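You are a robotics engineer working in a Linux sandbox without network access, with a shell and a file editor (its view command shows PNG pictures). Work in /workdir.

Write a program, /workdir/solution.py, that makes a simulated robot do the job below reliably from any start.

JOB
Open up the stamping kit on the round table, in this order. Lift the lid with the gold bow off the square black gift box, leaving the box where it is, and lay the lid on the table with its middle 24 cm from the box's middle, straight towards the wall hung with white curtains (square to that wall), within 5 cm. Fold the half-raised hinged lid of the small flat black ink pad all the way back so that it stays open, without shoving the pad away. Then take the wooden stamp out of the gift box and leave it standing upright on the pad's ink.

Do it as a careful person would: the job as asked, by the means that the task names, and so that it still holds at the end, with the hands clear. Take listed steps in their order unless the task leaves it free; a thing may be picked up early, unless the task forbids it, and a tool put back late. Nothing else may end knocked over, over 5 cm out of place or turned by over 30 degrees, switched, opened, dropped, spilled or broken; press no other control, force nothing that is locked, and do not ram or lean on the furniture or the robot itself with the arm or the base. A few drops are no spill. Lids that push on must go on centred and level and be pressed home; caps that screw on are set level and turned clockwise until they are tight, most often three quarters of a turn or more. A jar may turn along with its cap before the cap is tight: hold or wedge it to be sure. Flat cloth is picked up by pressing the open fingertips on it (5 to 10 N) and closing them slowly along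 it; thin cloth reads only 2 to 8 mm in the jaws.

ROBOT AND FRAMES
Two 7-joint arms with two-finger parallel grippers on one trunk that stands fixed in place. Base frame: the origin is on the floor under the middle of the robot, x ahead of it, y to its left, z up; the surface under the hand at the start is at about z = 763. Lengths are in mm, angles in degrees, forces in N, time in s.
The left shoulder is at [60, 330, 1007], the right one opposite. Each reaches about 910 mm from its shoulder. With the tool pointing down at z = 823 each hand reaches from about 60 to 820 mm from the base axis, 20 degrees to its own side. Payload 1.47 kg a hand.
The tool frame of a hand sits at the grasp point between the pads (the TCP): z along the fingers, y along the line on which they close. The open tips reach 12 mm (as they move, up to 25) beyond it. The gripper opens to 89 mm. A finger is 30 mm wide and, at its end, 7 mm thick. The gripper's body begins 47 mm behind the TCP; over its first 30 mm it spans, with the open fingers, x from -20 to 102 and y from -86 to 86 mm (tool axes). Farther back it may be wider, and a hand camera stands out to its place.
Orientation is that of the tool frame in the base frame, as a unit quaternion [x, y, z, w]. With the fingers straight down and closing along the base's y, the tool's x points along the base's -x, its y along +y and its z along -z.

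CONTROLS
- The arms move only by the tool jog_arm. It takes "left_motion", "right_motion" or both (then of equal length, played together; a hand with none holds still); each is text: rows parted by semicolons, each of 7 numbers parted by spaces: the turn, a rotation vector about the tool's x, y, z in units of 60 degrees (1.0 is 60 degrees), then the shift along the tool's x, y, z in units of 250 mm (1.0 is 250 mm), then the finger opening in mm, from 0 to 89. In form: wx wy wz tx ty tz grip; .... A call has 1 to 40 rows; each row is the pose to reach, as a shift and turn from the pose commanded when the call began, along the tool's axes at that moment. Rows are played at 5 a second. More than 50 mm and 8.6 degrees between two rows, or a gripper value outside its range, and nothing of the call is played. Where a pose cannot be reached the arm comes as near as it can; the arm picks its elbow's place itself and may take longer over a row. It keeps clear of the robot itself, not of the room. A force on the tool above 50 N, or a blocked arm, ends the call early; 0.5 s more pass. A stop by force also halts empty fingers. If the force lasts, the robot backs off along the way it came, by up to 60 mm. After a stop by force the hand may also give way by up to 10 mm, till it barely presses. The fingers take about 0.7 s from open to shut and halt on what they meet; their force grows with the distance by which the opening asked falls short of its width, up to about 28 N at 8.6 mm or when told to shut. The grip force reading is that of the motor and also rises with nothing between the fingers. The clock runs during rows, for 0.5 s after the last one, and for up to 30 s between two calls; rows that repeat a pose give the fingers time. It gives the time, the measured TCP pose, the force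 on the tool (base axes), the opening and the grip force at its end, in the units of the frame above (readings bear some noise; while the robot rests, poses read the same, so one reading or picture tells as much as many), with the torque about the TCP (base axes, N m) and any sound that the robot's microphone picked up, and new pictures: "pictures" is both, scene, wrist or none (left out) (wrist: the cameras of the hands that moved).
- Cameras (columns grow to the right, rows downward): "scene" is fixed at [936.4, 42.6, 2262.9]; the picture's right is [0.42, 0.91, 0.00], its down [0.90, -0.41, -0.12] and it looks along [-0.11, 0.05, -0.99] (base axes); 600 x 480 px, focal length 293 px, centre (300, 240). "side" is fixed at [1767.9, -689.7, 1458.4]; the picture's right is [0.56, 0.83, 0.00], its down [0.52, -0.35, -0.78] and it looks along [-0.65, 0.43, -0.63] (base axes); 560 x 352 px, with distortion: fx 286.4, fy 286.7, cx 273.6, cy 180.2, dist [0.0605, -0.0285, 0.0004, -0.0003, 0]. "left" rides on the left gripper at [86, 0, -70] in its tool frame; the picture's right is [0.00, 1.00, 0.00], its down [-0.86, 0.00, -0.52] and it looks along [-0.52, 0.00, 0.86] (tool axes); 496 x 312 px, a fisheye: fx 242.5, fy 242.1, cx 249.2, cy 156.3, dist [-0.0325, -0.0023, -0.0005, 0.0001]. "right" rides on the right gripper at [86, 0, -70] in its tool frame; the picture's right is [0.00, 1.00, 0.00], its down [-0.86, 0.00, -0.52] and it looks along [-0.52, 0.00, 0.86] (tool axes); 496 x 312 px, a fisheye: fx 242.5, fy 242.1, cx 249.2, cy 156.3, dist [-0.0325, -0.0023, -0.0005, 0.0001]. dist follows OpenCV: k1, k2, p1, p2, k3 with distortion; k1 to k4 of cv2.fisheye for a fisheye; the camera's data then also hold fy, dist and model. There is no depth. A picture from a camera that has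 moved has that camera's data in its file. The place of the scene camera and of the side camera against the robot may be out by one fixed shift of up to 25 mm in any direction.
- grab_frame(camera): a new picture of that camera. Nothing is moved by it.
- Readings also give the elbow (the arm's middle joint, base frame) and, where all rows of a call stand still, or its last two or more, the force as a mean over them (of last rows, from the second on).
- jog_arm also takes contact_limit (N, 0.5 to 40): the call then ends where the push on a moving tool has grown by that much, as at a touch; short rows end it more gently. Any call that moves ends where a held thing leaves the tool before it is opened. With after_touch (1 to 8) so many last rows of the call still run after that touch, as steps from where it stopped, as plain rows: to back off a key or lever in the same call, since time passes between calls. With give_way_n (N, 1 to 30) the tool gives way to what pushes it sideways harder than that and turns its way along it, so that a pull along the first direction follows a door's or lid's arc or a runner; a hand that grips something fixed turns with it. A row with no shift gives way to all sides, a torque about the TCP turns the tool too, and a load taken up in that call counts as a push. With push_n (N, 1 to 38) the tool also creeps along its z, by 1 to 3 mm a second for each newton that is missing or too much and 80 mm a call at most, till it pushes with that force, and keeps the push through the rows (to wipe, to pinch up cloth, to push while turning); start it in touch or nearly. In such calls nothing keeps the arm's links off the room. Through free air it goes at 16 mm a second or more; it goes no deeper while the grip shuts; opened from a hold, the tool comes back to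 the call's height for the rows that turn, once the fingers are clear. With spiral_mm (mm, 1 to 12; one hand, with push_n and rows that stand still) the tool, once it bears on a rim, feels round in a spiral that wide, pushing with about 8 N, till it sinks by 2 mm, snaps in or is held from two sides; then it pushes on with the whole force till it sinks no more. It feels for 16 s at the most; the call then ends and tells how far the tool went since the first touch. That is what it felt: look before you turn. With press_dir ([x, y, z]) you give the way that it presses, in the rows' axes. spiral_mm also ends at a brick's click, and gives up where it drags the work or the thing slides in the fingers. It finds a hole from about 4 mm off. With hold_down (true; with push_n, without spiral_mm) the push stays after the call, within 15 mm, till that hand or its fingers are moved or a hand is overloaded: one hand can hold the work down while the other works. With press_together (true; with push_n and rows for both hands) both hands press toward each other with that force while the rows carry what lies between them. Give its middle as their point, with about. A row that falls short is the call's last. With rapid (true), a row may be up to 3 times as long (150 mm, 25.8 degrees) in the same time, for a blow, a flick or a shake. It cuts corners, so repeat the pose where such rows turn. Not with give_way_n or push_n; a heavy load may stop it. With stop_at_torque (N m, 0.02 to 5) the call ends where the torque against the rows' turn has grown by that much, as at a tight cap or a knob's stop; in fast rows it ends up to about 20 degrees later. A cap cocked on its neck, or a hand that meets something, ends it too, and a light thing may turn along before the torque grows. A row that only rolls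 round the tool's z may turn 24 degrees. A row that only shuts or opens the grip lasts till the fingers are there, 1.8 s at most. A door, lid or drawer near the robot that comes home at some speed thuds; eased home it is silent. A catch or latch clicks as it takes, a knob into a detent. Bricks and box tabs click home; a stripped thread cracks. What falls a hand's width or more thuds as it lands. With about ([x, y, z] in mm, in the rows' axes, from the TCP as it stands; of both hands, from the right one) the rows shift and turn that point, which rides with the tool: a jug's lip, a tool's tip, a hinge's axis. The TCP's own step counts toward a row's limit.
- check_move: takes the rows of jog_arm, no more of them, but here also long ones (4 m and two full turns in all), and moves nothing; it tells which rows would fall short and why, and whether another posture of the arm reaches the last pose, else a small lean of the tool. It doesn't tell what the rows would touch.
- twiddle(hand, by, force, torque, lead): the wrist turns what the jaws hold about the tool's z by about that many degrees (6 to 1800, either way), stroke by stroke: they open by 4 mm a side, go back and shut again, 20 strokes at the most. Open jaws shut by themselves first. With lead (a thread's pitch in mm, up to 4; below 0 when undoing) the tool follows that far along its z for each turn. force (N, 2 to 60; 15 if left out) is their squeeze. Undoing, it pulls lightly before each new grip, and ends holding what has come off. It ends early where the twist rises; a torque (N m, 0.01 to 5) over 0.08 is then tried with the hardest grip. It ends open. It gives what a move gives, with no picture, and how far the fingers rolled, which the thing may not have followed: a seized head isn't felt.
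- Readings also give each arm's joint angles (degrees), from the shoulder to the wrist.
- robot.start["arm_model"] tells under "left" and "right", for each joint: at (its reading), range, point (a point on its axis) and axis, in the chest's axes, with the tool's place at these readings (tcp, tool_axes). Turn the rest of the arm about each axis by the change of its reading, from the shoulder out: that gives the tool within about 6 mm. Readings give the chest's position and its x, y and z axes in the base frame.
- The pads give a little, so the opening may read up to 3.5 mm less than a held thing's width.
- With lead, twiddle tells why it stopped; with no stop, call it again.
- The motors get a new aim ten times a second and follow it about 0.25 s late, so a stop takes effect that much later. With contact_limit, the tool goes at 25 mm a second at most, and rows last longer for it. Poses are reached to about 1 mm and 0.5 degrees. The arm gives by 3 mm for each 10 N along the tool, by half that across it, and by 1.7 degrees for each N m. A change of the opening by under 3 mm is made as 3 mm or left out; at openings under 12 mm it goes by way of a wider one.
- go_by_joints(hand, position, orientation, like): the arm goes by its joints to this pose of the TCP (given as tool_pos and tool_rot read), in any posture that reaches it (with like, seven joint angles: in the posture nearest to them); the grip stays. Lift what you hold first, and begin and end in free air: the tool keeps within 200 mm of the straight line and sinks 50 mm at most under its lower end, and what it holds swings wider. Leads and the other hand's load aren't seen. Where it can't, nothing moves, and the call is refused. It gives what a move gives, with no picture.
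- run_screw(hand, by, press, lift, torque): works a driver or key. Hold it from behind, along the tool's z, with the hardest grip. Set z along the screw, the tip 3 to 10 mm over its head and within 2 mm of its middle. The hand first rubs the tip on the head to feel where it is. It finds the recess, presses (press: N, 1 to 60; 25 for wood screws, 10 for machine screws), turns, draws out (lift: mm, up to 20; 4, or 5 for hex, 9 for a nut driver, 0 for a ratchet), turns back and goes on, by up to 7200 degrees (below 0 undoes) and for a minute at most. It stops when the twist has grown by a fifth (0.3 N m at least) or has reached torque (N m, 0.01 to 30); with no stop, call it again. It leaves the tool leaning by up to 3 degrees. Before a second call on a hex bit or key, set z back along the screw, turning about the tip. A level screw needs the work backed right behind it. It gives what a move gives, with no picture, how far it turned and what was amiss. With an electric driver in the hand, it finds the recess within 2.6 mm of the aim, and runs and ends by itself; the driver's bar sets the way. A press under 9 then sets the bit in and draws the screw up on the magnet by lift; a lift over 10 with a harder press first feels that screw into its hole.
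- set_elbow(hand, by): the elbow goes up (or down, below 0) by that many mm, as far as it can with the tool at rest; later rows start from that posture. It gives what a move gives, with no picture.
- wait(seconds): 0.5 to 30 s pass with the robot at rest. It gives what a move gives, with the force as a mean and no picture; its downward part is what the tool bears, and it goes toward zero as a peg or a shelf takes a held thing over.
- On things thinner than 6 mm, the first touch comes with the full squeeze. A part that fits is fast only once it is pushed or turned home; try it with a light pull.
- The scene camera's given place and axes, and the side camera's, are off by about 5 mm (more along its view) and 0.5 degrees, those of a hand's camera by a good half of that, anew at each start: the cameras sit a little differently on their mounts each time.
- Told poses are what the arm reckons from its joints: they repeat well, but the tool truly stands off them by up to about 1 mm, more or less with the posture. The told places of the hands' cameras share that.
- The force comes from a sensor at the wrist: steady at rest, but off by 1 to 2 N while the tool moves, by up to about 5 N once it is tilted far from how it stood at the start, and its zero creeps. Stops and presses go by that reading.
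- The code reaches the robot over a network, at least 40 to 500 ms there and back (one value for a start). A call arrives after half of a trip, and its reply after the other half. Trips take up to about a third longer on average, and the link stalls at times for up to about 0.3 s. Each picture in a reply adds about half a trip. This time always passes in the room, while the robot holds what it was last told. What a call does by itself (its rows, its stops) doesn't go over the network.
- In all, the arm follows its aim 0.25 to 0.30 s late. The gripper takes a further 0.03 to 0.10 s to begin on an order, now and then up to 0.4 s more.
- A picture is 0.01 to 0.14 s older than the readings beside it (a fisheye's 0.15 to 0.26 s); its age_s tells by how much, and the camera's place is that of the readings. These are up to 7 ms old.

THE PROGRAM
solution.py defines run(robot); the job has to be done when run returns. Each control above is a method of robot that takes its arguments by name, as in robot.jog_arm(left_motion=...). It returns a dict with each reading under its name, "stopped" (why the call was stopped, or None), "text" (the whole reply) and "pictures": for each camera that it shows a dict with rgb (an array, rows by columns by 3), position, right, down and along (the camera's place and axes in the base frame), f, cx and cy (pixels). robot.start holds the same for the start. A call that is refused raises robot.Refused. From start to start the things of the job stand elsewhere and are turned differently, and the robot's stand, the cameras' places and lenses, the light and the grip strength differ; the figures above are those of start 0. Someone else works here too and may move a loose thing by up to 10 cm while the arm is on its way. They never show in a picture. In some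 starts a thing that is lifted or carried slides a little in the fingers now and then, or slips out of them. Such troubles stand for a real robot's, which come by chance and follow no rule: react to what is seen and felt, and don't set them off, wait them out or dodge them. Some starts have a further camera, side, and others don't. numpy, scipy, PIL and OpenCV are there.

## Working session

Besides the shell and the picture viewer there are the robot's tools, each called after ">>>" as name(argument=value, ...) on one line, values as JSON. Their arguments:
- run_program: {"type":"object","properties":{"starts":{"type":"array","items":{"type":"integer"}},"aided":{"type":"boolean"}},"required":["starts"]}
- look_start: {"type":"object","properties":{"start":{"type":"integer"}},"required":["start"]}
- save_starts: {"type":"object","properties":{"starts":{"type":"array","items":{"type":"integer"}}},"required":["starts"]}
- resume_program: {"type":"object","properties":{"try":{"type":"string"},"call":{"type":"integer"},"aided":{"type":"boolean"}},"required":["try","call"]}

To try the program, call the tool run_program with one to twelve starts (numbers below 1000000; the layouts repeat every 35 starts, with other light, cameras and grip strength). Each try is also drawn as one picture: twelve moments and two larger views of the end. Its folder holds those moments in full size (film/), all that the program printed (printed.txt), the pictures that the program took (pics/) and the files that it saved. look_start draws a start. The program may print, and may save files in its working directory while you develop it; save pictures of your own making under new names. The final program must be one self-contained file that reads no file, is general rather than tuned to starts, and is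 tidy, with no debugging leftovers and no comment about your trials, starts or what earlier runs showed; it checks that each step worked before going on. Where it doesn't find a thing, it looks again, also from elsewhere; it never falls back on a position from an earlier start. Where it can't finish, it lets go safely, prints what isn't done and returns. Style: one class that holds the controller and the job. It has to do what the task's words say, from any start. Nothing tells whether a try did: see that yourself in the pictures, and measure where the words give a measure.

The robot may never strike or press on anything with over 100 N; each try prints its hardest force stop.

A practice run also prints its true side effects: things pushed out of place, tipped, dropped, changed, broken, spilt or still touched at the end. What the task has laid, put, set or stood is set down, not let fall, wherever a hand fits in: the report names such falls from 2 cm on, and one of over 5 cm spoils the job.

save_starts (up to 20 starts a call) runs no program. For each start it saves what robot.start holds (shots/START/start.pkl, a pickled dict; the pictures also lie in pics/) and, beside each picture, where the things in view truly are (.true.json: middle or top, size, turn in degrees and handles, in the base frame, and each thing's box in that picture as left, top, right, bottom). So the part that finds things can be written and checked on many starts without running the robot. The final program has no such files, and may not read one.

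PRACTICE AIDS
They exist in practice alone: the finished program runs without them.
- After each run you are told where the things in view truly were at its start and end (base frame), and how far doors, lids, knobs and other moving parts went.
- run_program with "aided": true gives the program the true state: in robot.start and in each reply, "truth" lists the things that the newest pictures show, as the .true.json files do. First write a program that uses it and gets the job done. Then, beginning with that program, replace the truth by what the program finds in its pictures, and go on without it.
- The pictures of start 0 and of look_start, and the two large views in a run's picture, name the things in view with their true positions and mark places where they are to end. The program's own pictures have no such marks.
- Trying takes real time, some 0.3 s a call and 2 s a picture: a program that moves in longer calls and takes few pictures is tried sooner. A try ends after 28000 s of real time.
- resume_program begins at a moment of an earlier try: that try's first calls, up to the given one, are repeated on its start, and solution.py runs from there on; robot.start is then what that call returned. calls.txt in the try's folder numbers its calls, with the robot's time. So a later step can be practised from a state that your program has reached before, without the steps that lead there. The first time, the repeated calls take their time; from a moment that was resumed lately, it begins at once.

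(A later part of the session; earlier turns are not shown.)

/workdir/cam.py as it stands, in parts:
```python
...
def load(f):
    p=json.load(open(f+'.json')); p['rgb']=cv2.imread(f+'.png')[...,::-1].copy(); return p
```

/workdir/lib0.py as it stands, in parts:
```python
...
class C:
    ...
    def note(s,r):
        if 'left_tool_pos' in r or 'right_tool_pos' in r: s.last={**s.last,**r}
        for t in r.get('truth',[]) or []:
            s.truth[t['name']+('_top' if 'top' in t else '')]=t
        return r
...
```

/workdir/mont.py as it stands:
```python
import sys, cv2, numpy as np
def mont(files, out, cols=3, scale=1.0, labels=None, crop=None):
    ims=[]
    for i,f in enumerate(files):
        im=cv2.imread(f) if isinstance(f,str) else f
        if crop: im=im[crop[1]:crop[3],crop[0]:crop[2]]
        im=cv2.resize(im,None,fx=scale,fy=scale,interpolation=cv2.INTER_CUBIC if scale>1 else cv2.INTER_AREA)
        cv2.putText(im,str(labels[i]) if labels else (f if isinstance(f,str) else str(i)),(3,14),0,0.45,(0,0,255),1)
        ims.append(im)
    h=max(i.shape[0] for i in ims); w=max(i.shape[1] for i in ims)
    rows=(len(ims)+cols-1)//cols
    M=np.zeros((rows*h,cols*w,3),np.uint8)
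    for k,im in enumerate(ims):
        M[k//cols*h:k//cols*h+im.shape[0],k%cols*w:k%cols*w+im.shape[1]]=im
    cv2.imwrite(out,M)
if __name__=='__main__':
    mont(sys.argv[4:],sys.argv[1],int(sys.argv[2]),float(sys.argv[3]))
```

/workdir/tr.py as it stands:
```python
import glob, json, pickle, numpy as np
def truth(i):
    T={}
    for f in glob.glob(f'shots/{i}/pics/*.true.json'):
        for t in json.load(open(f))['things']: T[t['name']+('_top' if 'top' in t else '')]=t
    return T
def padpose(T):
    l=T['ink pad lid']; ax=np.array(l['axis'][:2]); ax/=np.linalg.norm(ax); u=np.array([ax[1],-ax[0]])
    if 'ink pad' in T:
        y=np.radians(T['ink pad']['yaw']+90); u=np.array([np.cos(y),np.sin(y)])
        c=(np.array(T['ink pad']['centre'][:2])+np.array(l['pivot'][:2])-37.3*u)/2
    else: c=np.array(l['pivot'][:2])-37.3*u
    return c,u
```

View /workdir/v/a.png

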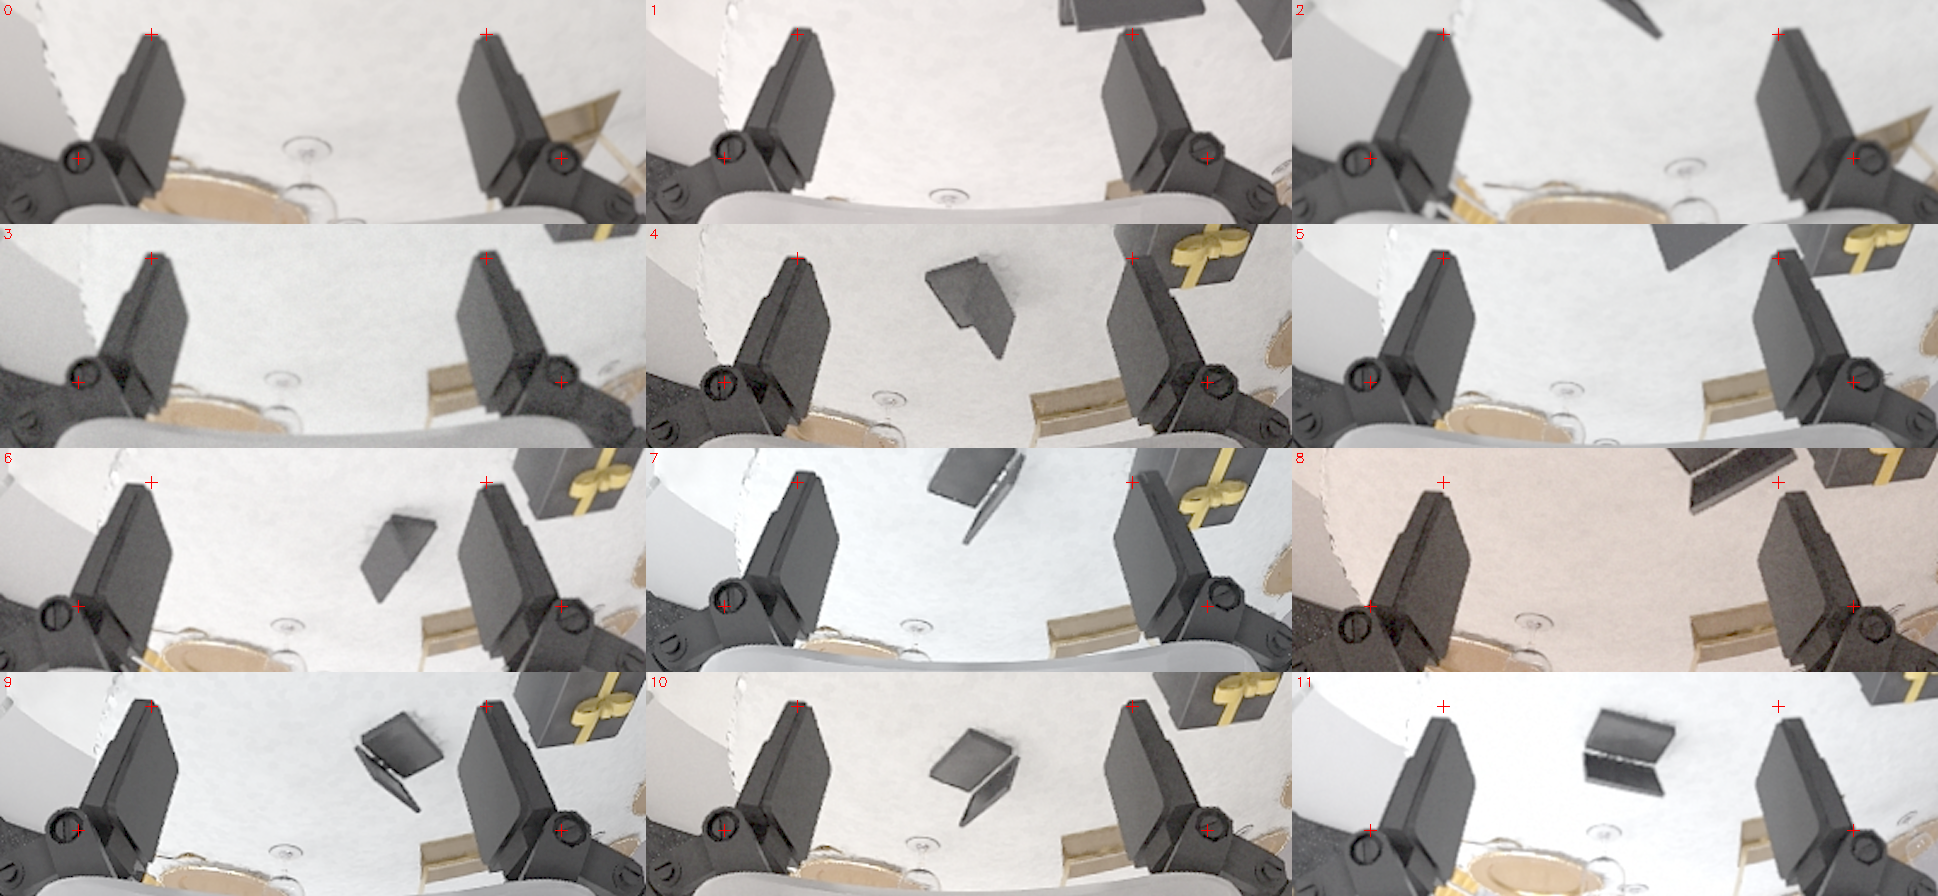

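```bash
mkdir -p /workdir/src; cd /workdir; cat > src/a_head.py <<'E'
"""Open the stamping kit: lay the gift box's lid aside, fold the ink pad open, stand the stamp on it.

Things are found by fitting their outlines to the hand cameras' pictures. A thing's state is
[x, y, z, yaw, pitch, roll, hinge] in the base frame (mm, degrees); poses are 4 x 4 matrices.
"""
import itertools

import cv2
import numpy as np
from scipy.optimize import minimize
from scipy.spatial.transform import Rotation

HANDS = ("left", "right")
X, Y, Z, YAW, PITCH, ROLL, HINGE = range(7)
UP = np.array([0.0, 0.0, 1.0])

# The workplace. The robot's stand faces the curtained wall across the table.
TABLE = 763.0
TO_CURTAINS = np.array([1.0, 0.0])
WORK_AREA = [(x, y) for x in (400, 580, 760) for y in (-360, -180, 0, 180, 360)]

# The kit. The origin of the box and of the pad is the middle of the foot, that of the lid the
# middle of its top face, that of the stamp the middle of its knob. The pad's x points to its hinge.
BOX_HALF, BOX_HEIGHT, BOX_WALL, BOX_FLOOR = 65.5, 97.0, 3.0, 4.0
LID_HALF, LID_HEIGHT, LID_ON_BOX = 69.5, 28.0, 99.0
BOW_YAW, BOW_HEIGHT, BOW_WIDTH = 81.5, 24.0, 18.0
PAD_HALF, PAD_HINGE, PAD_LID, INK_HALF, INK_HEIGHT = (35.0, 54.0), (37.3, 0.0, 12.0), 72.5, (29.0, 48.0), 13.0
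HALF_RAISED, FOLDED_BACK = 70.0, 178.0
STAMP_HALF, STAMP_BLOCK, KNOB_HEIGHT, KNOB_RADIUS = (31.0, 15.0), 18.0, 62.0, 15.0
LID_DISTANCE = 240.0

# The hands.
WIDE = 89.0
CRUISE = 975.0
ARM_SPAN, HAND_LENGTH, WRIST_OFFSET = 648.0, 247.0, 76.0


class StampingKit:
    """The controller of both arms and the job that they do."""

E
cat > src/b_geo.py <<'E'
    # ---------------------------------------------------------------- geometry

    @staticmethod
    def frame(position=(0, 0, 0), yaw=0.0, pitch=0.0, roll=0.0):
        """The pose at a position, turned about z, then its own y, then its own x."""
        cz, cy, cx = np.cos(np.radians([yaw, pitch, roll]))
        sz, sy, sx = np.sin(np.radians([yaw, pitch, roll]))
        return np.array([[cz * cy, cz * sy * sx - sz * cx, cz * sy * cx + sz * sx, position[0]],
                         [sz * cy, sz * sy * sx + cz * cx, sz * sy * cx - cz * sx, position[1]],
                         [-sy, cy * sx, cy * cx, position[2]],
                         [0.0, 0.0, 0.0, 1.0]])

    def tool(self, position, yaw, lean):
        """A tool pose with the camera on the side of yaw and the fingers leaning that way from straight down."""
        return self.frame(position, yaw, -lean, 180.0)

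    def pose_of(self, state):
        return self.frame(state[:3], *state[YAW:HINGE])

    def raised(self, pose, by):
        return self.frame(by * UP) @ pose

    def backed(self, pose, by):
        """The pose drawn back along the tool's own axis."""
        return pose @ self.frame(-by * UP)

    @staticmethod
    def apply(pose, points):
        return np.asarray(points, float) @ pose[:3, :3].T + pose[:3, 3]

    @staticmethod
    def gap(first, second):
        """The distance and the angle between two poses."""
        cosine = (np.trace(first[:3, :3].T @ second[:3, :3]) - 1) / 2
        return np.linalg.norm(first[:3, 3] - second[:3, 3]), np.degrees(np.arccos(np.clip(cosine, -1, 1)))

    @staticmethod
    def wrap(angle, period=360.0):
        return (angle + period / 2) % period - period / 2

    @staticmethod
    def cuboid(xs, ys, zs):
        return np.array(list(itertools.product(xs, ys, zs)), float)

    @staticmethod
    def tip(width):
        """How far the fingertips reach beyond the TCP at this opening."""
        return np.sqrt(55.0 ** 2 - (width / 2 - 9.0) ** 2) - 29.9

    def finger_parts(self, width, margin=0.0):
        """The fingers' ends, their shanks and their knuckles, in the tool frame."""
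        inner, end, m = width / 2, self.tip(width), margin
        boxes = [((-13.5 - m, 13.5 + m), (inner - m, inner + 6 + m), (end - 20, end + m)),
                 ((-14 - m, 14 + m), (inner - m, inner + 12 + m), (end - 55, end - 20 + m)),
                 ((-20 - m, 20 + m), (max(0, inner - 12), inner + 42 + m), (-80, end - 55 + m))]
        return [self.cuboid(*box) * (1, side, 1) for box in boxes for side in (-1, 1)]

    def build_shapes(self):
        """The convex parts of each thing, in its own frame."""
        def square(half, zs):
            return self.cuboid((-half, half), (-half, half), zs)

        def round_part(*rings):
            return np.array([(r * np.cos(a), r * np.sin(a), z) for r, z in rings for a in circle])

        circle = np.radians(np.arange(0, 360, 22.5))
        loop = np.array([(27 + 21 * np.cos(a), y, 12 + 11 * np.sin(a)) for a in circle for y in (-9, 9)])
        wall = self.cuboid((BOX_HALF - BOX_WALL, BOX_HALF), (-BOX_HALF, BOX_HALF), (0, BOX_HEIGHT))
        (long, short), (depth, length) = STAMP_HALF, PAD_HALF
        return {
            "lid": [square(LID_HALF, (-LID_HEIGHT, 0))],
            "bow": [self.cuboid((-LID_HALF, LID_HALF), (-9, 9), (0, 0.5)), square(9, (0, 18))]
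                   + [self.apply(self.frame(yaw=BOW_YAW + turn), loop) for turn in (0, 180)],
            "under lid": [square(BOX_HALF, (-LID_ON_BOX, 0))],
            "box": [square(BOX_HALF, (0, BOX_HEIGHT))],
            "opening": [square(BOX_HALF - 1, (BOX_HEIGHT,))],
            "walls": [self.apply(self.frame(yaw=turn), wall) for turn in (0, 90, 180, 270)],
            "pad": [self.cuboid((-depth, depth), (-length, length), (0, PAD_HINGE[2]))],
            "pad lid": [self.cuboid((-PAD_LID, -2), (-length, length), (3, 10.5))],
            "stamp": [self.cuboid((-long, long), (-short, short), (-KNOB_HEIGHT, STAMP_BLOCK - KNOB_HEIGHT)),
                      round_part((8, STAMP_BLOCK - KNOB_HEIGHT), (7, 0)),
                      round_part(*[(KNOB_RADIUS * np.cos(a), 14 * np.sin(a))
                                   for a in np.radians([-70, -40, -13, 13, 40, 70])])],
        }

    def layers(self, name, state):
        """A thing as (colour, parts) layers in the base frame; a later layer hides an earlier one."""
        pose = self.pose_of(state)

        def placed(shape, at=pose):
            return [self.apply(at, part) for part in self.shapes[shape]]

        if name == "shut box":
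            return [("dark", placed("lid") + placed("under lid")), ("gold", placed("bow"))]
        if name == "lid":
            return [("dark", placed("lid")), ("gold", placed("bow"))]
        if name == "box":
            return [("dark", placed("box")), (None, placed("opening"))]
        if name == "pad":
            return [("dark", placed("pad") + placed("pad lid", pose @ self.frame(PAD_HINGE, pitch=state[HINGE])))]
        return [("wood", placed("stamp"))]

E
cat > src/c_vis.py <<'E'
    # ---------------------------------------------------------------- pictures

    @staticmethod
    def project(picture, points):
        """Where points of the base frame lie in a picture."""
        axes = np.array([picture["right"], picture["down"], picture["along"]])
        x, y, z = np.moveaxis((points - picture["position"]) @ axes.T, -1, 0)
        k = picture.get("dist", np.zeros(5))
        if picture.get("model") == "fisheye":
            r = np.hypot(x, y) + 1e-9
            angle = np.minimum(np.arctan2(r, z), 1.6)
            scale = angle * np.polyval([*k[3::-1], 1], angle ** 2) / r
        else:
            z = np.maximum(z, 1.0)
            scale = np.polyval([k[1], k[0], 1], np.minimum((x ** 2 + y ** 2) / z ** 2, 2.0)) / z
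        return np.stack([picture["cx"] + picture["f"] * scale * x,
                         picture["cy"] + picture.get("fy", picture["f"]) * scale * y], -1)

    @staticmethod
    def colours(rgb):
        """How black, golden and wooden each pixel is, judged against the white tablecloth."""
        def ramp(values, low, high):
            return np.clip((values - low) / (high - low), 0, 1)

        image = cv2.GaussianBlur(rgb.astype(np.float32), (0, 0), 0.6)
        floor = image.min(axis=2)
        low, high = np.percentile(floor, (70, 92))
        red, green, blue = np.moveaxis(image / np.median(image[(floor >= low) & (floor <= high)], axis=0), -1, 0)
        warm = ramp((red - blue) / (red + 0.12), 0.22, 0.42)
        yellow = ramp((green - blue) / np.maximum(red - blue, 0.02), 0.52, 0.64)
        return {"dark": ramp((red + green + blue) / 3, 0.68, 0.40) * (1 - warm),
                "gold": warm * yellow, "wood": warm * (1 - yellow)}

    def prepare(self, camera, raw):
        """A picture with its colour maps and the mask of what in it is not the robot's own hand."""
        picture = dict(raw, maps=self.colours(raw["rgb"]), position=np.array(raw["position"], float))
        seen = np.ones(raw["rgb"].shape[:2], np.uint8)
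        if camera in HANDS:
            pose, width = self.measured(camera), self.reading[camera + "_width"]
            rows, columns = np.indices(seen.shape)
            seen[(np.hypot(columns - raw["cx"], rows - raw["cy"]) > 0.97 * raw["f"]) | (rows > 0.9 * len(seen))] = 0
            if width > WIDE - 2:
                self.calibrate(camera, picture, pose, width, seen * (rows < 0.8 * len(seen)))
            picture["position"] += pose[:3, :3] @ self.camera_shift[camera]
            for part in self.finger_parts(width, 2.0):
                pixels = self.project(picture, self.apply(pose, part))
                cv2.fillConvexPoly(seen, cv2.convexHull(np.int32(pixels)), 0)
        picture["seen"] = seen.astype(np.float32)
        return picture

    def calibrate(self, hand, picture, pose, width, seen):
        """Find how a hand's camera really sits, from where it shows the open fingers."""
        always_dark = np.minimum(self.always_dark.get(hand, 1.0), picture["maps"]["dark"])
        self.always_dark[hand] = always_dark
        view = self.view(dict(picture, maps={"dark": always_dark}, seen=np.float32(seen)), pose[:3, 3], 85.0, 0.5)
        fingers = self.finger_parts(width)[:4]

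        def mismatch(shift):
            return -self.score(view, [("dark", [self.apply(pose, part - shift) for part in fingers])])

        shift = self.descend(mismatch, self.camera_shift[hand], np.full(3, 2.0))
        if np.linalg.norm(shift) < 12:
            self.camera_shift[hand] = shift

    def snap(self, camera):
        return self.prepare(camera, self.note(self.robot.grab_frame(camera=camera))["pictures"][camera])

    def view(self, picture, centre, reach, scale, hidden=()):
        """The part of a picture round a point, free of distortion, at scale mm a pixel; hidden parts are left out."""
        eye = picture["position"]
        distance = np.linalg.norm(centre - eye)
        along = (centre - eye) / distance
        down = np.cross(along, picture["right"])
        down /= np.linalg.norm(down)
        view = {"eye": eye, "axes": np.array([np.cross(down, along), down, along]),
                "f": distance / scale, "half": int(reach / scale), "scale": scale}
        span = np.arange(-view["half"], view["half"] + 1)
        pixels = np.float32(self.project(picture, eye + self.rays(view, *np.meshgrid(span, span))))
        seen = cv2.remap(picture["seen"], pixels, None, cv2.INTER_LINEAR)
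        view["size"] = seen.shape
        if hidden:
            seen[self.grown(view, self.drawn(view, [(None, hidden)]), 5.0)] = 0
        view["seen"] = seen
        view["maps"] = {colour: cv2.remap(values, pixels, None, cv2.INTER_LINEAR) * seen
                        for colour, values in picture["maps"].items()}
        view["votes"] = {colour: 2 * values - seen for colour, values in view["maps"].items()}
        return view

    @staticmethod
    def rays(view, columns, rows):
        """The lines of sight through a view's pixels, counted from its middle."""
        return np.stack(np.broadcast_arrays(columns, rows, view["f"]), -1) @ view["axes"]

    @staticmethod
    def drawn(view, layers):
        """A picture of the view's size in which each pixel holds the number of the layer that covers it."""
        canvas = np.zeros(view["size"], np.uint8)
        for number, (_, parts) in enumerate(layers, 1):
            for part in parts:
                local = (part - view["eye"]) @ view["axes"].T
                if local[:, 2].min() > 5:
                    pixels = np.clip(local[:, :2] / local[:, 2:] * view["f"] + view["half"], -2000, 2000)
                    cv2.fillConvexPoly(canvas, cv2.convexHull(np.int32(16 * pixels)), number, shift=4)
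        return canvas

    @staticmethod
    def grown(view, canvas, by):
        return cv2.distanceTransform(np.uint8(canvas == 0), cv2.DIST_L2, 3) * view["scale"] <= by

    def score(self, view, layers):
        """The area in mm^2 on which the layers have the colour seen, less that on which they have not."""
        canvas, total = self.drawn(view, layers), 0.0
        for number, (colour, _) in enumerate(layers, 1):
            if colour:
                mask = cv2.compare(canvas, number, cv2.CMP_EQ)
                total += cv2.mean(view["votes"][colour], mask)[0] * cv2.countNonZero(mask)
        return total * view["scale"] ** 2

    def quality(self, view, layers):
        """The overlap (0 to 1) of the layers with what is seen there; less if much of them is out of sight."""
        canvas = self.drawn(view, layers)
        around = self.grown(view, canvas, 14.0) & (canvas == 0)
        matched = visible = area = stray = 0.0
        for number, (colour, _) in enumerate(layers, 1):
            if colour:
                mask = canvas == number
                matched += view["maps"][colour][mask].sum()
                stray += view["maps"][colour][around].sum()
                visible += view["seen"][mask].sum()
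                area += mask.sum()
        return matched / (max(visible, 0.55 * area, 1.0) + stray)

    @staticmethod
    def descend(cost, start, steps, rounds=2):
        """Minimise a cost over those numbers that have a step."""
        best, free = np.array(start, float), np.flatnonzero(steps)

        def moved(by):
            trial = best.copy()
            trial[free] += by * np.asarray(steps)[free]
            return trial

        for turn in range(rounds):
            simplex = np.vstack([np.zeros(len(free)), np.eye(len(free)) * (-0.7) ** turn])
            options = {"initial_simplex": simplex, "xatol": 0.06, "fatol": np.inf, "maxfev": 60 * len(free)}
            best = moved(minimize(lambda by: cost(moved(by)), simplex[0], method="Nelder-Mead", options=options).x)
        return best

    # ---------------------------------------------------------------- finding things

    def middle(self, name, state):
        points = np.vstack(self.layers(name, state)[0][1])
        return (points.min(axis=0) + points.max(axis=0)) / 2

    def clutter(self, name):
        """The parts of the other known things that may hide this one or be taken for it."""
        others = {"stamp": (), "box": ("lid", "pad")}.get(name, ("shut box", "box", "lid", "pad", "stamp"))
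        return [part for other in others if other != name and other in self.things
                for part in self.layers(other, self.things[other])[0][1]]

    def refine(self, name, picture, state, steps):
        """The state near the given one that fits a picture best, and the quality of that fit."""
        reach, scale = (70.0, 0.6) if name == "stamp" else (150.0, 1.2)
        view = self.view(picture, self.middle(name, state), reach, scale, self.clutter(name))
        state = self.descend(lambda trial: -self.score(view, self.layers(name, trial)), state, steps)
        return state, self.quality(view, self.layers(name, state))

    def sightings(self, name, picture, guesses):
        """Slide each guess over the picture, up to 130 mm, to where it matches best; as (match, state)."""
        size, scale = (55.0, 2.0) if name == "stamp" else (130.0, 4.0)
        centre = self.middle(name, guesses[0])
        view = self.view(picture, centre, size + 130.0, scale, self.clutter(name))
        if view["seen"].mean() < 0.05:
            return []
        small = dict(view, half=int(size / scale), size=(2 * int(size / scale) + 1,) * 2)
        found = []
        for guess in guesses:
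            layers = self.layers(name, guess)
            canvas = self.drawn(small, layers)
            around = np.float32(self.grown(small, canvas, 14.0) & (canvas == 0))
            match = sum(cv2.matchTemplate(view["votes"][colour], np.float32(canvas == number), cv2.TM_CCORR)
                        - cv2.matchTemplate(view["maps"][colour], around, cv2.TM_CCORR)
                        for number, (colour, _) in enumerate(layers, 1) if colour)
            _, best, _, at = cv2.minMaxLoc(match)
            ray = self.rays(view, *(np.array(at) - view["half"] + small["half"]))
            if best > 0 and ray[2] < 0:
                state = guess.copy()
                state[:2] += (view["eye"] + ray * (centre[2] - view["eye"][2]) / ray[2] - centre)[:2]
                found.append((best / np.count_nonzero(canvas), state))
        return found

    def search(self, name, picture, places, kinds, steps):
        """The best fit of a thing near any of the places, in any turn of any of its kinds of state."""
        period = {"pad": 360, "box": 90}.get(name, 180)
        found = []
        for place in places:
            guesses = [np.r_[place[:2], kind[Z], kind[YAW] + turn, kind[PITCH:]]
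                       for kind in kinds for turn in range(0, period, 15)]
            found += self.sightings(name, picture, guesses)
        tried, best = [], (None, 0.0)
        for _, state in sorted(found, key=lambda item: -item[0]):
            if len(tried) < 5 and all(np.abs(self.wrap(state - other)).max() > 20 for other in tried):
                tried.append(state)
                best = max(best, self.refine(name, picture, state, steps), key=lambda fit: fit[1])
        return best

E
cat > vt.py <<'E'
import sys, time, pickle, numpy as np, cv2
src=''.join(open(f'src/{n}.py').read() for n in ('a_head','b_geo','c_vis'))
src+='''
    def __init__(self,start):
        self.reading=dict(start); self.shapes=self.build_shapes(); self.things={}; self.always_dark={}; self.camera_shift={h:np.zeros(3) for h in HANDS}
    def measured(self,hand):
        pose=self.frame(self.reading[hand+'_tool_pos']); pose[:3,:3]=Rotation.from_quat(self.reading[hand+'_tool_rot']).as_matrix(); return pose
'''
exec(src)
from tr import *
np.set_printoptions(precision=1,suppress=True,linewidth=200)
if __name__=='__main__':
  sh=[]
  for i in range(35):
    s=pickle.load(open(f'shots/{i}/start.pkl','rb')); k=StampingKit(s); T=truth(i); c,u=padpose(T); t0=time.time()
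    P={cam:k.prepare(cam,s['pictures'][cam]) for cam in ('left','right','scene')}
    sh+=list(k.camera_shift.values())
    print(i,k.camera_shift['left'],k.camera_shift['right'])
    for name,kind,tr,per in (('shut box',np.array([0,0,862,0,0,0,0.]),[*T['box lid']['centre'][:2],0],180),('pad',np.array([0,0,763,0,0,0,70.]),[*c,np.degrees(np.arctan2(u[1],u[0]))],360)):
        out=[];fits=[]
        for cam in P:
            st,q=k.search(name,P[cam],WORK_AREA,[kind],[4,4,0,4,0,0,0]); fits.append((q,st))
            out.append('%s %s q%.2f'%(cam,None if st is None else np.r_[st[:2]-tr[:2],k.wrap(st[3]-tr[2],per)],q))
        k.things[name]=max(fits,key=lambda f:f[0])[1]
        print('    ',name,' | '.join(out),'%.1fs'%(time.time()-t0))
  print(np.mean(sh,0),np.median(sh,0),np.std(sh,0))
E
python3 vt.py
```

```text
0 [-3.8 -1.4  3.6] [ 2.7  0.9 -0.7]
     shut box left [-2.6  4.2  4. ] q0.75 | right [ -3.4  -2.5 -88.9] q0.68 | scene [-4.4 -5.1  2.3] q0.78 1.4s
     pad left [-0.1  8.4  0.3] q0.89 | right None q0.00 | scene [-2.2 -6.1 -0.3] q0.92 2.4s
1 [-3.7  3.6  4.2] [ 3.7 -0.3 -4.3]
     shut box left [-2.8  0.1  0.7] q0.84 | right [-2.   0.1  0.9] q0.91 | scene [6.3 2.8 0.9] q0.83 1.4s
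     pad left [-2.5  2.   0.6] q0.96 | right [-2.5 -1.1  0.3] q0.93 | scene [ 6.7  2.  -0.4] q0.94 2.5s
2 [-2.5  5.2 -4.4] [-2.2 -0.   2.7]
     shut box left [-3.8  0.4  1.1] q0.85 | right [-4.2 -5.3 90. ] q0.62 | scene [-5.7  1.7  1.6] q0.81 1.6s
     pad left [-1.4 -3.   0.7] q0.93 | right [-0.2 -0.9 -0.3] q0.92 | scene [-6.9 -6.1 -0.2] q0.88 2.7s
3 [-1.  -1.5 -0.4] [ 3.  -0.4 -3.8]
     shut box left [-3.7  0.4  0.1] q0.78 | right [-9.3 -3.   1.6] q0.86 | scene [-32.7   7.6   2.4] q0.78 1.4s
     pad left [-0.2 -0.3 -0.7] q0.92 | right [-3.6 -2.8  0.3] q0.94 | scene [-30.9   4.7   2.1] q0.79 2.5s
4 [-3.7 -1.6  6.7] [ 1.4  2.5 -3. ]
     shut box left [-3.5 -0.9  0.6] q0.85 | right [-5.5 -2.7  2.2] q0.86 | scene [-1.7  6.2  1.4] q0.81 1.4s
     pad left [-1.1  0.1  0.2] q0.95 | right [-2.3  1.5  1. ] q0.94 | scene [0.2 4.9 1.6] q0.83 2.5s
5 [-5.9 -2.8  0.3] [ 0.2 -0.   0.9]
     shut box left [-2.6 -0.5  0.5] q0.75 | right [-1.  -1.8  1.7] q0.86 | scene [-16.6  12.3   1.4] q0.80 1.5s
     pad left [-4.5  7.8  5.4] q0.92 | right [ 0.2 -0.7 -0.5] q0.93 | scene [-19.2  12.3  -0.3] q0.93 2.6s
6 [ 3.1  1.5 -3.2] [ 0.2  2.4 -3.7]
     shut box left [-1.8  1.7  1.1] q0.85 | right [-0.9 -1.6  0.6] q0.89 | scene [ -2.1 -15.7   1.8] q0.81 1.3s
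     pad left [-0.8  6.2 -2.4] q0.81 | right [-1.7 -0.2  0.5] q0.91 | scene [ -0.5 -17.5  -1.2] q0.92 3.1s
7 [ 3.6 -2.5 -8.1] [-0.7  0.3 -0.6]
     shut box left [-2.2 -3.7  0.1] q0.82 | right [-5.4 -3.6  1.9] q0.86 | scene [-23.7  -7.4   1.7] q0.81 1.7s
     pad left [-0.4 -4.9  1.1] q0.84 | right [-5.3 -2.6 -0.8] q0.95 | scene [-21.9  -7.9  -0.2] q0.88 2.9s
8 [-2.3 -2.5 -1.5] [ 2.  -1.4 -1.2]
     shut box left [-0.7 -2.6  0.7] q0.77 | right [-1.  -1.7  0.5] q0.88 | scene [-6.  23.5  1.6] q0.83 1.6s
     pad left [-347.9  476.6 -134.2] q0.69 | right [-0.7 -1.7 -0.3] q0.91 | scene [-6.3 22.7 -0.6] q0.92 2.7s
9 [ 0.6 -3.8  1.4] [-0.7 -0.3 -2. ]
     shut box left [-1.9  0.1  0.9] q0.85 | right [-4.7 -3.8  1.1] q0.87 | scene [-349.  -149.2  -54.6] q0.67 1.5s
     pad left [ 4.9  0.3 -1.3] q0.91 | right [-4.3 -0.8 -0.4] q0.86 | scene [-32.7  18.9   0.6] q0.89 2.7s
10 [ 1.6  3.2 -0.1] [-2.6  2.3  4.8]
     shut box left [ -1.8   6.1 -83.2] q0.69 | right [-2.4 -5.1  1.6] q0.86 | scene [-5.4 26.3  2.1] q0.80 1.4s
     pad left [-0.   0.6 -3.3] q0.89 | right [-2.  -3.4  0.3] q0.94 | scene [ -9.4  16.5 178.7] q0.86 2.4s
11 [-2.2 -0.4  4.5] [ 0.8 -1.5 -2.2]
     shut box left [-1.2  0.3  0.9] q0.82 | right [-5.8 -2.2  1.2] q0.87 | scene [-2.9 22.5  1.2] q0.69 1.4s
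     pad left [1.  3.6 0.1] q0.90 | right [-4.5 -0.5 -0.5] q0.92 | scene [ 0.5 21.3  0.2] q0.90 2.5s
12 [-6.6  0.7  4.7] [0.1 0.6 4.2]
     shut box left [-3.6 -0.1  0.4] q0.85 | right [-2.4 -2.3 -0.1] q0.89 | scene [  4.3 -15.9   1.4] q0.81 1.7s
     pad left [-5.4  5.   2.4] q0.93 | right [-3.7 -1.   0.7] q0.93 | scene [  6.3 -17.8   0.6] q0.86 2.8s
13 [-4.5  1.7  1.7] [ 0.2 -2.1  2.1]
     shut box left [-4.9 -0.7  0.4] q0.84 | right [ 2.5 -0.4  0.3] q0.88 | scene [-24.   14.1   1.4] q0.81 1.6s
     pad left [-2.5  1.7 -0.1] q0.89 | right [ 2.7  0.6 -0.2] q0.92 | scene [-27.5  12.4   0.1] q0.93 2.8s
14 [ 0.7 -3.4 -1.3] [-4.3  0.9  5.5]
     shut box left [-1.1  1.1  0.9] q0.71 | right [-3.8 -2.9  1.1] q0.88 | scene [ 5.5 -1.9  1.9] q0.82 1.5s
     pad left [-2.5  2.9 -1.2] q0.87 | right [-4.4 -2.4 -0.5] q0.95 | scene [ 5.1 -0.2  0.1] q0.91 2.6s
15 [-4.  -0.9 -0. ] [-4.2 -0.5  5.3]
     shut box left [-1.7 -1.2  0.3] q0.85 | right [ 0.4 -5.8  1.1] q0.86 | scene [5.2 2.3 1.4] q0.82 1.7s
     pad left [-1.   1.1  1.3] q0.91 | right [-1.7 -3.5 -1.9] q0.93 | scene [ 3.4  1.4 -0.4] q0.93 3.0s
16 [-1.6 -0.9  5. ] [-6.5  2.6  8. ]
     shut box left [-1.6  1.   0.5] q0.82 | right [-4.4 -2.8  1.1] q0.88 | scene [-367.4 -162.2  -56.3] q0.65 1.6s
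     pad left [ 1.1  4.8 -0.9] q0.88 | right [-2.1 -0.2  0.2] q0.93 | scene [-25.1 -17.6   0.4] q0.90 2.8s
17 [ 1.7  0.7 -2.5] [ 0.2 -0.3  2.5]
     shut box left [-5.   1.1  0.5] q0.81 | right [-3.6 -3.3  0.8] q0.87 | scene [-8.3  1.9  0.8] q0.83 1.6s
     pad left [-1.4  2.7 -0.7] q0.90 | right [-3.4 -1.6 -1.4] q0.95 | scene [-10.    1.8   0.1] q0.90 2.8s
18 [-0.2  3.7 -2.4] [-0.1 -2.8 -2. ]
     shut box left [-3.9  5.9 12.3] q0.86 | right [-3.1  1.5  1.8] q0.87 | scene [-7.3  1.7  2.7] q0.81 1.4s
     pad left [-219.8  741.2   27.9] q0.68 | right [-2.2  1.8  0.6] q0.91 | scene [-7.   0.7 -0.2] q0.92 2.5s
19 [ 2.1  1.3 -2.9] [-2.7 -1.   3.3]
     shut box left [-2.2  0.8  0.1] q0.82 | right [-2.8 -0.3  1.9] q0.87 | scene [-19.6  -5.6   1.6] q0.82 1.4s
     pad left [0.1 1.1 0.1] q0.95 | right [-0.5  0.5  0.5] q0.95 | scene [ -28.8   -7.1 -179.5] q0.91 2.5s
20 [-1.9 -1.5  0.9] [-3.6 -2.5  1.4]
     shut box left [-4.3  1.1  1.2] q0.68 | right [-0.7 -1.6  1.7] q0.86 | scene [-20.7 -17.3   1.4] q0.78 1.5s
     pad left [-3.   5.4 -0.5] q0.92 | right [-0.6 -0.6 -0.1] q0.92 | scene [-22.7 -18.3  -1.2] q0.89 2.7s
21 [-2.9 -3.9  1.9] [-1.4 -0.2  7. ]
     shut box left [-2.9  0.4  0.7] q0.80 | right [-0.1 -2.3  0.7] q0.88 | scene [-5.9 18.6  1. ] q0.82 1.4s
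     pad left [1.6 1.3 1.3] q0.95 | right [ 0.5 -1.5  0.1] q0.93 | scene [-4.6 18.5  0.1] q0.94 2.4s
22 [-2.9  0.3  3.8] [0.1 2.5 0.3]
     shut box left [-4.1  0.1  0.7] q0.85 | right [-4.  -2.3  0.5] q0.93 | scene [ 28.9 -12.    0.8] q0.81 1.3s
     pad left [-0.9  2.3  1. ] q0.91 | right [-1.4 -0.9  0.1] q0.94 | scene [ 30.2 -14.4   0.3] q0.93 2.4s
23 [-1.4 -1.8  3.2] [-0.2 -2.  -1.1]
     shut box left [-2.1  1.4  0.9] q0.81 | right [-2.4 -7.   1.3] q0.87 | scene [  4.7 -15.5   1.7] q0.81 1.4s
     pad left [ 0.3  3.4 -0. ] q0.92 | right [ 0.1 -3.5 -0.4] q0.88 | scene [  4.2 -15.2  -0.4] q0.89 2.5s
24 [-1.1 -0.  -2.5] [-1.3  2.5 -2.9]
     shut box left [-4.5  0.8  0.3] q0.68 | right [-2.9 -1.5  1.5] q0.84 | scene [15.9  6.8  2.3] q0.76 1.4s
     pad left [-1.   2.3  0.4] q0.95 | right [-1.2 -0.5 -1.1] q0.94 | scene [-195.   150.2  -86.7] q0.64 2.7s
25 [ 0.3  1.1 -0.4] [-2.1  1.1  3.8]
     shut box left [-3.   0.6  0.7] q0.80 | right [-1.7 -2.5  1.9] q0.86 | scene [15.   5.6  1.6] q0.81 1.6s
     pad left [-2.4  5.  -1.6] q0.90 | right [-0.4 -0.7 -0.8] q0.94 | scene [15.   5.2  0.3] q0.92 2.8s
26 [ 3.   0.3 -3.1] [-0.7 -3.2  2.4]
     shut box left [-0.6  3.7  2.3] q0.70 | right [-3.   0.5  2.2] q0.86 | scene [28.9  7.1  1.4] q0.82 1.6s
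     pad left [ 2.2  6.8 -0. ] q0.93 | right [-1.5  1.   0.7] q0.95 | scene [30.2  4.3  0.9] q0.93 2.8s
27 [ 0.1  1.8 -0.8] [-0.2  1.8  0.2]
     shut box left [-1.2 -0.4  0.7] q0.85 | right [-4.6  0.6 -0.7] q0.96 | scene [-16.   -4.6   1.4] q0.85 1.6s
     pad left [ 1.8 -0.2 -2.1] q0.91 | right [-4.2  0.2  0. ] q0.96 | scene [-16.7  -6.1  -0.3] q0.95 2.8s
28 [ 2.1  0.3 -3.7] [-0.6  1.5  0.4]
     shut box left [-1.9  0.  -0.3] q0.82 | right [ 0.3 -2.1  1.5] q0.88 | scene [16.   1.1  1.2] q0.84 1.5s
     pad left [-395.3  512.4  148.4] q0.76 | right [ 0.4 -2.7 -0.8] q0.92 | scene [17.7  1.1  0.4] q0.94 2.7s
29 [ 0.1  0.5 -2.1] [ 0.6  2.7 -4.3]
     shut box left [-3.7  0.5  0.3] q0.81 | right [-4.8 -4.9  0.7] q0.88 | scene [26.9 -6.5  2. ] q0.77 1.5s
     pad left [-0.8  3.1 -0.2] q0.84 | right [-2.8 -2.2 -0. ] q0.94 | scene [28.6 -6.7 -0.6] q0.90 2.8s
30 [-1.3 -1.4  5.1] [-3.2 -0.7  6.9]
     shut box left [-2.5  0.3  0.3] q0.81 | right [0.9 1.7 1.2] q0.88 | scene [-3.9  6.4  0.3] q0.85 1.5s
     pad left [ 1.4  1.2 -0.1] q0.91 | right [ 1.   1.7 -0.3] q0.90 | scene [-6.   6.1 -0.2] q0.95 2.7s
31 [-4.   3.8  1.1] [ 1.5  0.4 -2.4]
     shut box left [-1.1  0.   0.6] q0.84 | right [-3.6 -0.9  1.9] q0.88 | scene [-3.5  2.7  2. ] q0.83 1.5s
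     pad left [-436.3  560.2  -82. ] q0.75 | right [-0.1  0.5  0.8] q0.92 | scene [-6.1  1.5  0.2] q0.93 2.8s
32 [-4.5 -0.2  5.2] [-3.   0.6  3.5]
     shut box left [-2.5  0.4 -0. ] q0.76 | right [-4.5 -2.8  1.9] q0.86 | scene [-3.8 12.2  0.9] q0.80 1.6s
     pad left [-4.   4.1  0.2] q0.94 | right [-4.8 -1.3  0. ] q0.93 | scene [-5.7 11.5 -1. ] q0.94 2.8s
33 [-2.5  2.3  0.9] [-1.  -2.3  1.9]
     shut box left [-3.3  0.6  1. ] q0.72 | right [-0.5 -1.   0.6] q0.93 | scene [8.9 3.6 1.4] q0.77 1.6s
     pad left [-2.4  3.4  0.3] q0.93 | right [ 1.4 -1.   0.3] q0.95 | scene [ 7.6  0.2 -0.4] q0.94 2.8s
34 [-1.3  0.5 -3.8] [ 0.9 -0.5  5.3]
     shut box left [-0.7  0.9  0.1] q0.85 | right [-2.1 -6.2 -0.2] q0.87 | scene [ -0.1 -19.8   1.8] q0.80 1.5s
     pad left [-419.9  661.4   94.3] q0.71 | right [-3.2 -2.7 -0.8] q0.91 | scene [ -1.  -20.1   0.5] q0.92 2.7s
[-1.   0.1  0.7] [-0.9 -0.   0.4] [2.4 2.  3.4]<string>:250: RuntimeWarning: overflow encountered in multiply
```

```bash
cd /workdir; cat > vm.py <<'E'
from vt import *
from mont import mont
def show(k,P,things,S=1.0):
    im=P['rgb'][...,::-1].copy(); m=P['maps']
    mm=np.uint8(255*np.stack([m['dark'],m['gold'],m['wood']],-1)); mm[P['seen']==0]//=3; mm[P['seen']==0]+=50
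    out=[]
    for a in (im,mm):
        a=cv2.resize(a,None,fx=S,fy=S,interpolation=cv2.INTER_CUBIC)
        for name,st in things.items():
            if st is None: continue
            for col,parts in k.layers(name,st):
                for part in parts:
                    pts=np.vstack([np.linspace(p,q,6) for p in part for q in part]) if len(part)<=8 else part
                    uv=k.project(P,pts)*S+(S-1)/2
                    cv2.polylines(a,[cv2.convexHull(np.int32(uv*16))],True,(255,255,255) if a is not im and len(out) else (0,255,0),1,cv2.LINE_AA,4)
        out.append(a)
    return out
if __name__=='__main__':
    ims=[]
    for i,cam in ((0,'left'),(20,'left'),(28,'left'),(24,'left'),(21,'right'),(9,'scene')):
        s=pickle.load(open(f'shots/{i}/start.pkl','rb')); k=StampingKit(s); T=truth(i); c,u=padpose(T)
        P=k.prepare(cam,s['pictures'][cam])
        ims+=[a[:312,:496] if cam=='scene' else a for a in show(k,P,{'shut box':np.array([*T['box lid']['centre'][:2],862,0,0,0,0]),'pad':np.array([*c,763,np.degrees(np.arctan2(u[1],u[0])),0,0,70])})]
    mont(ims,'v/a.png',4)
E
python3 vm.py
```

```text
(no output)
```

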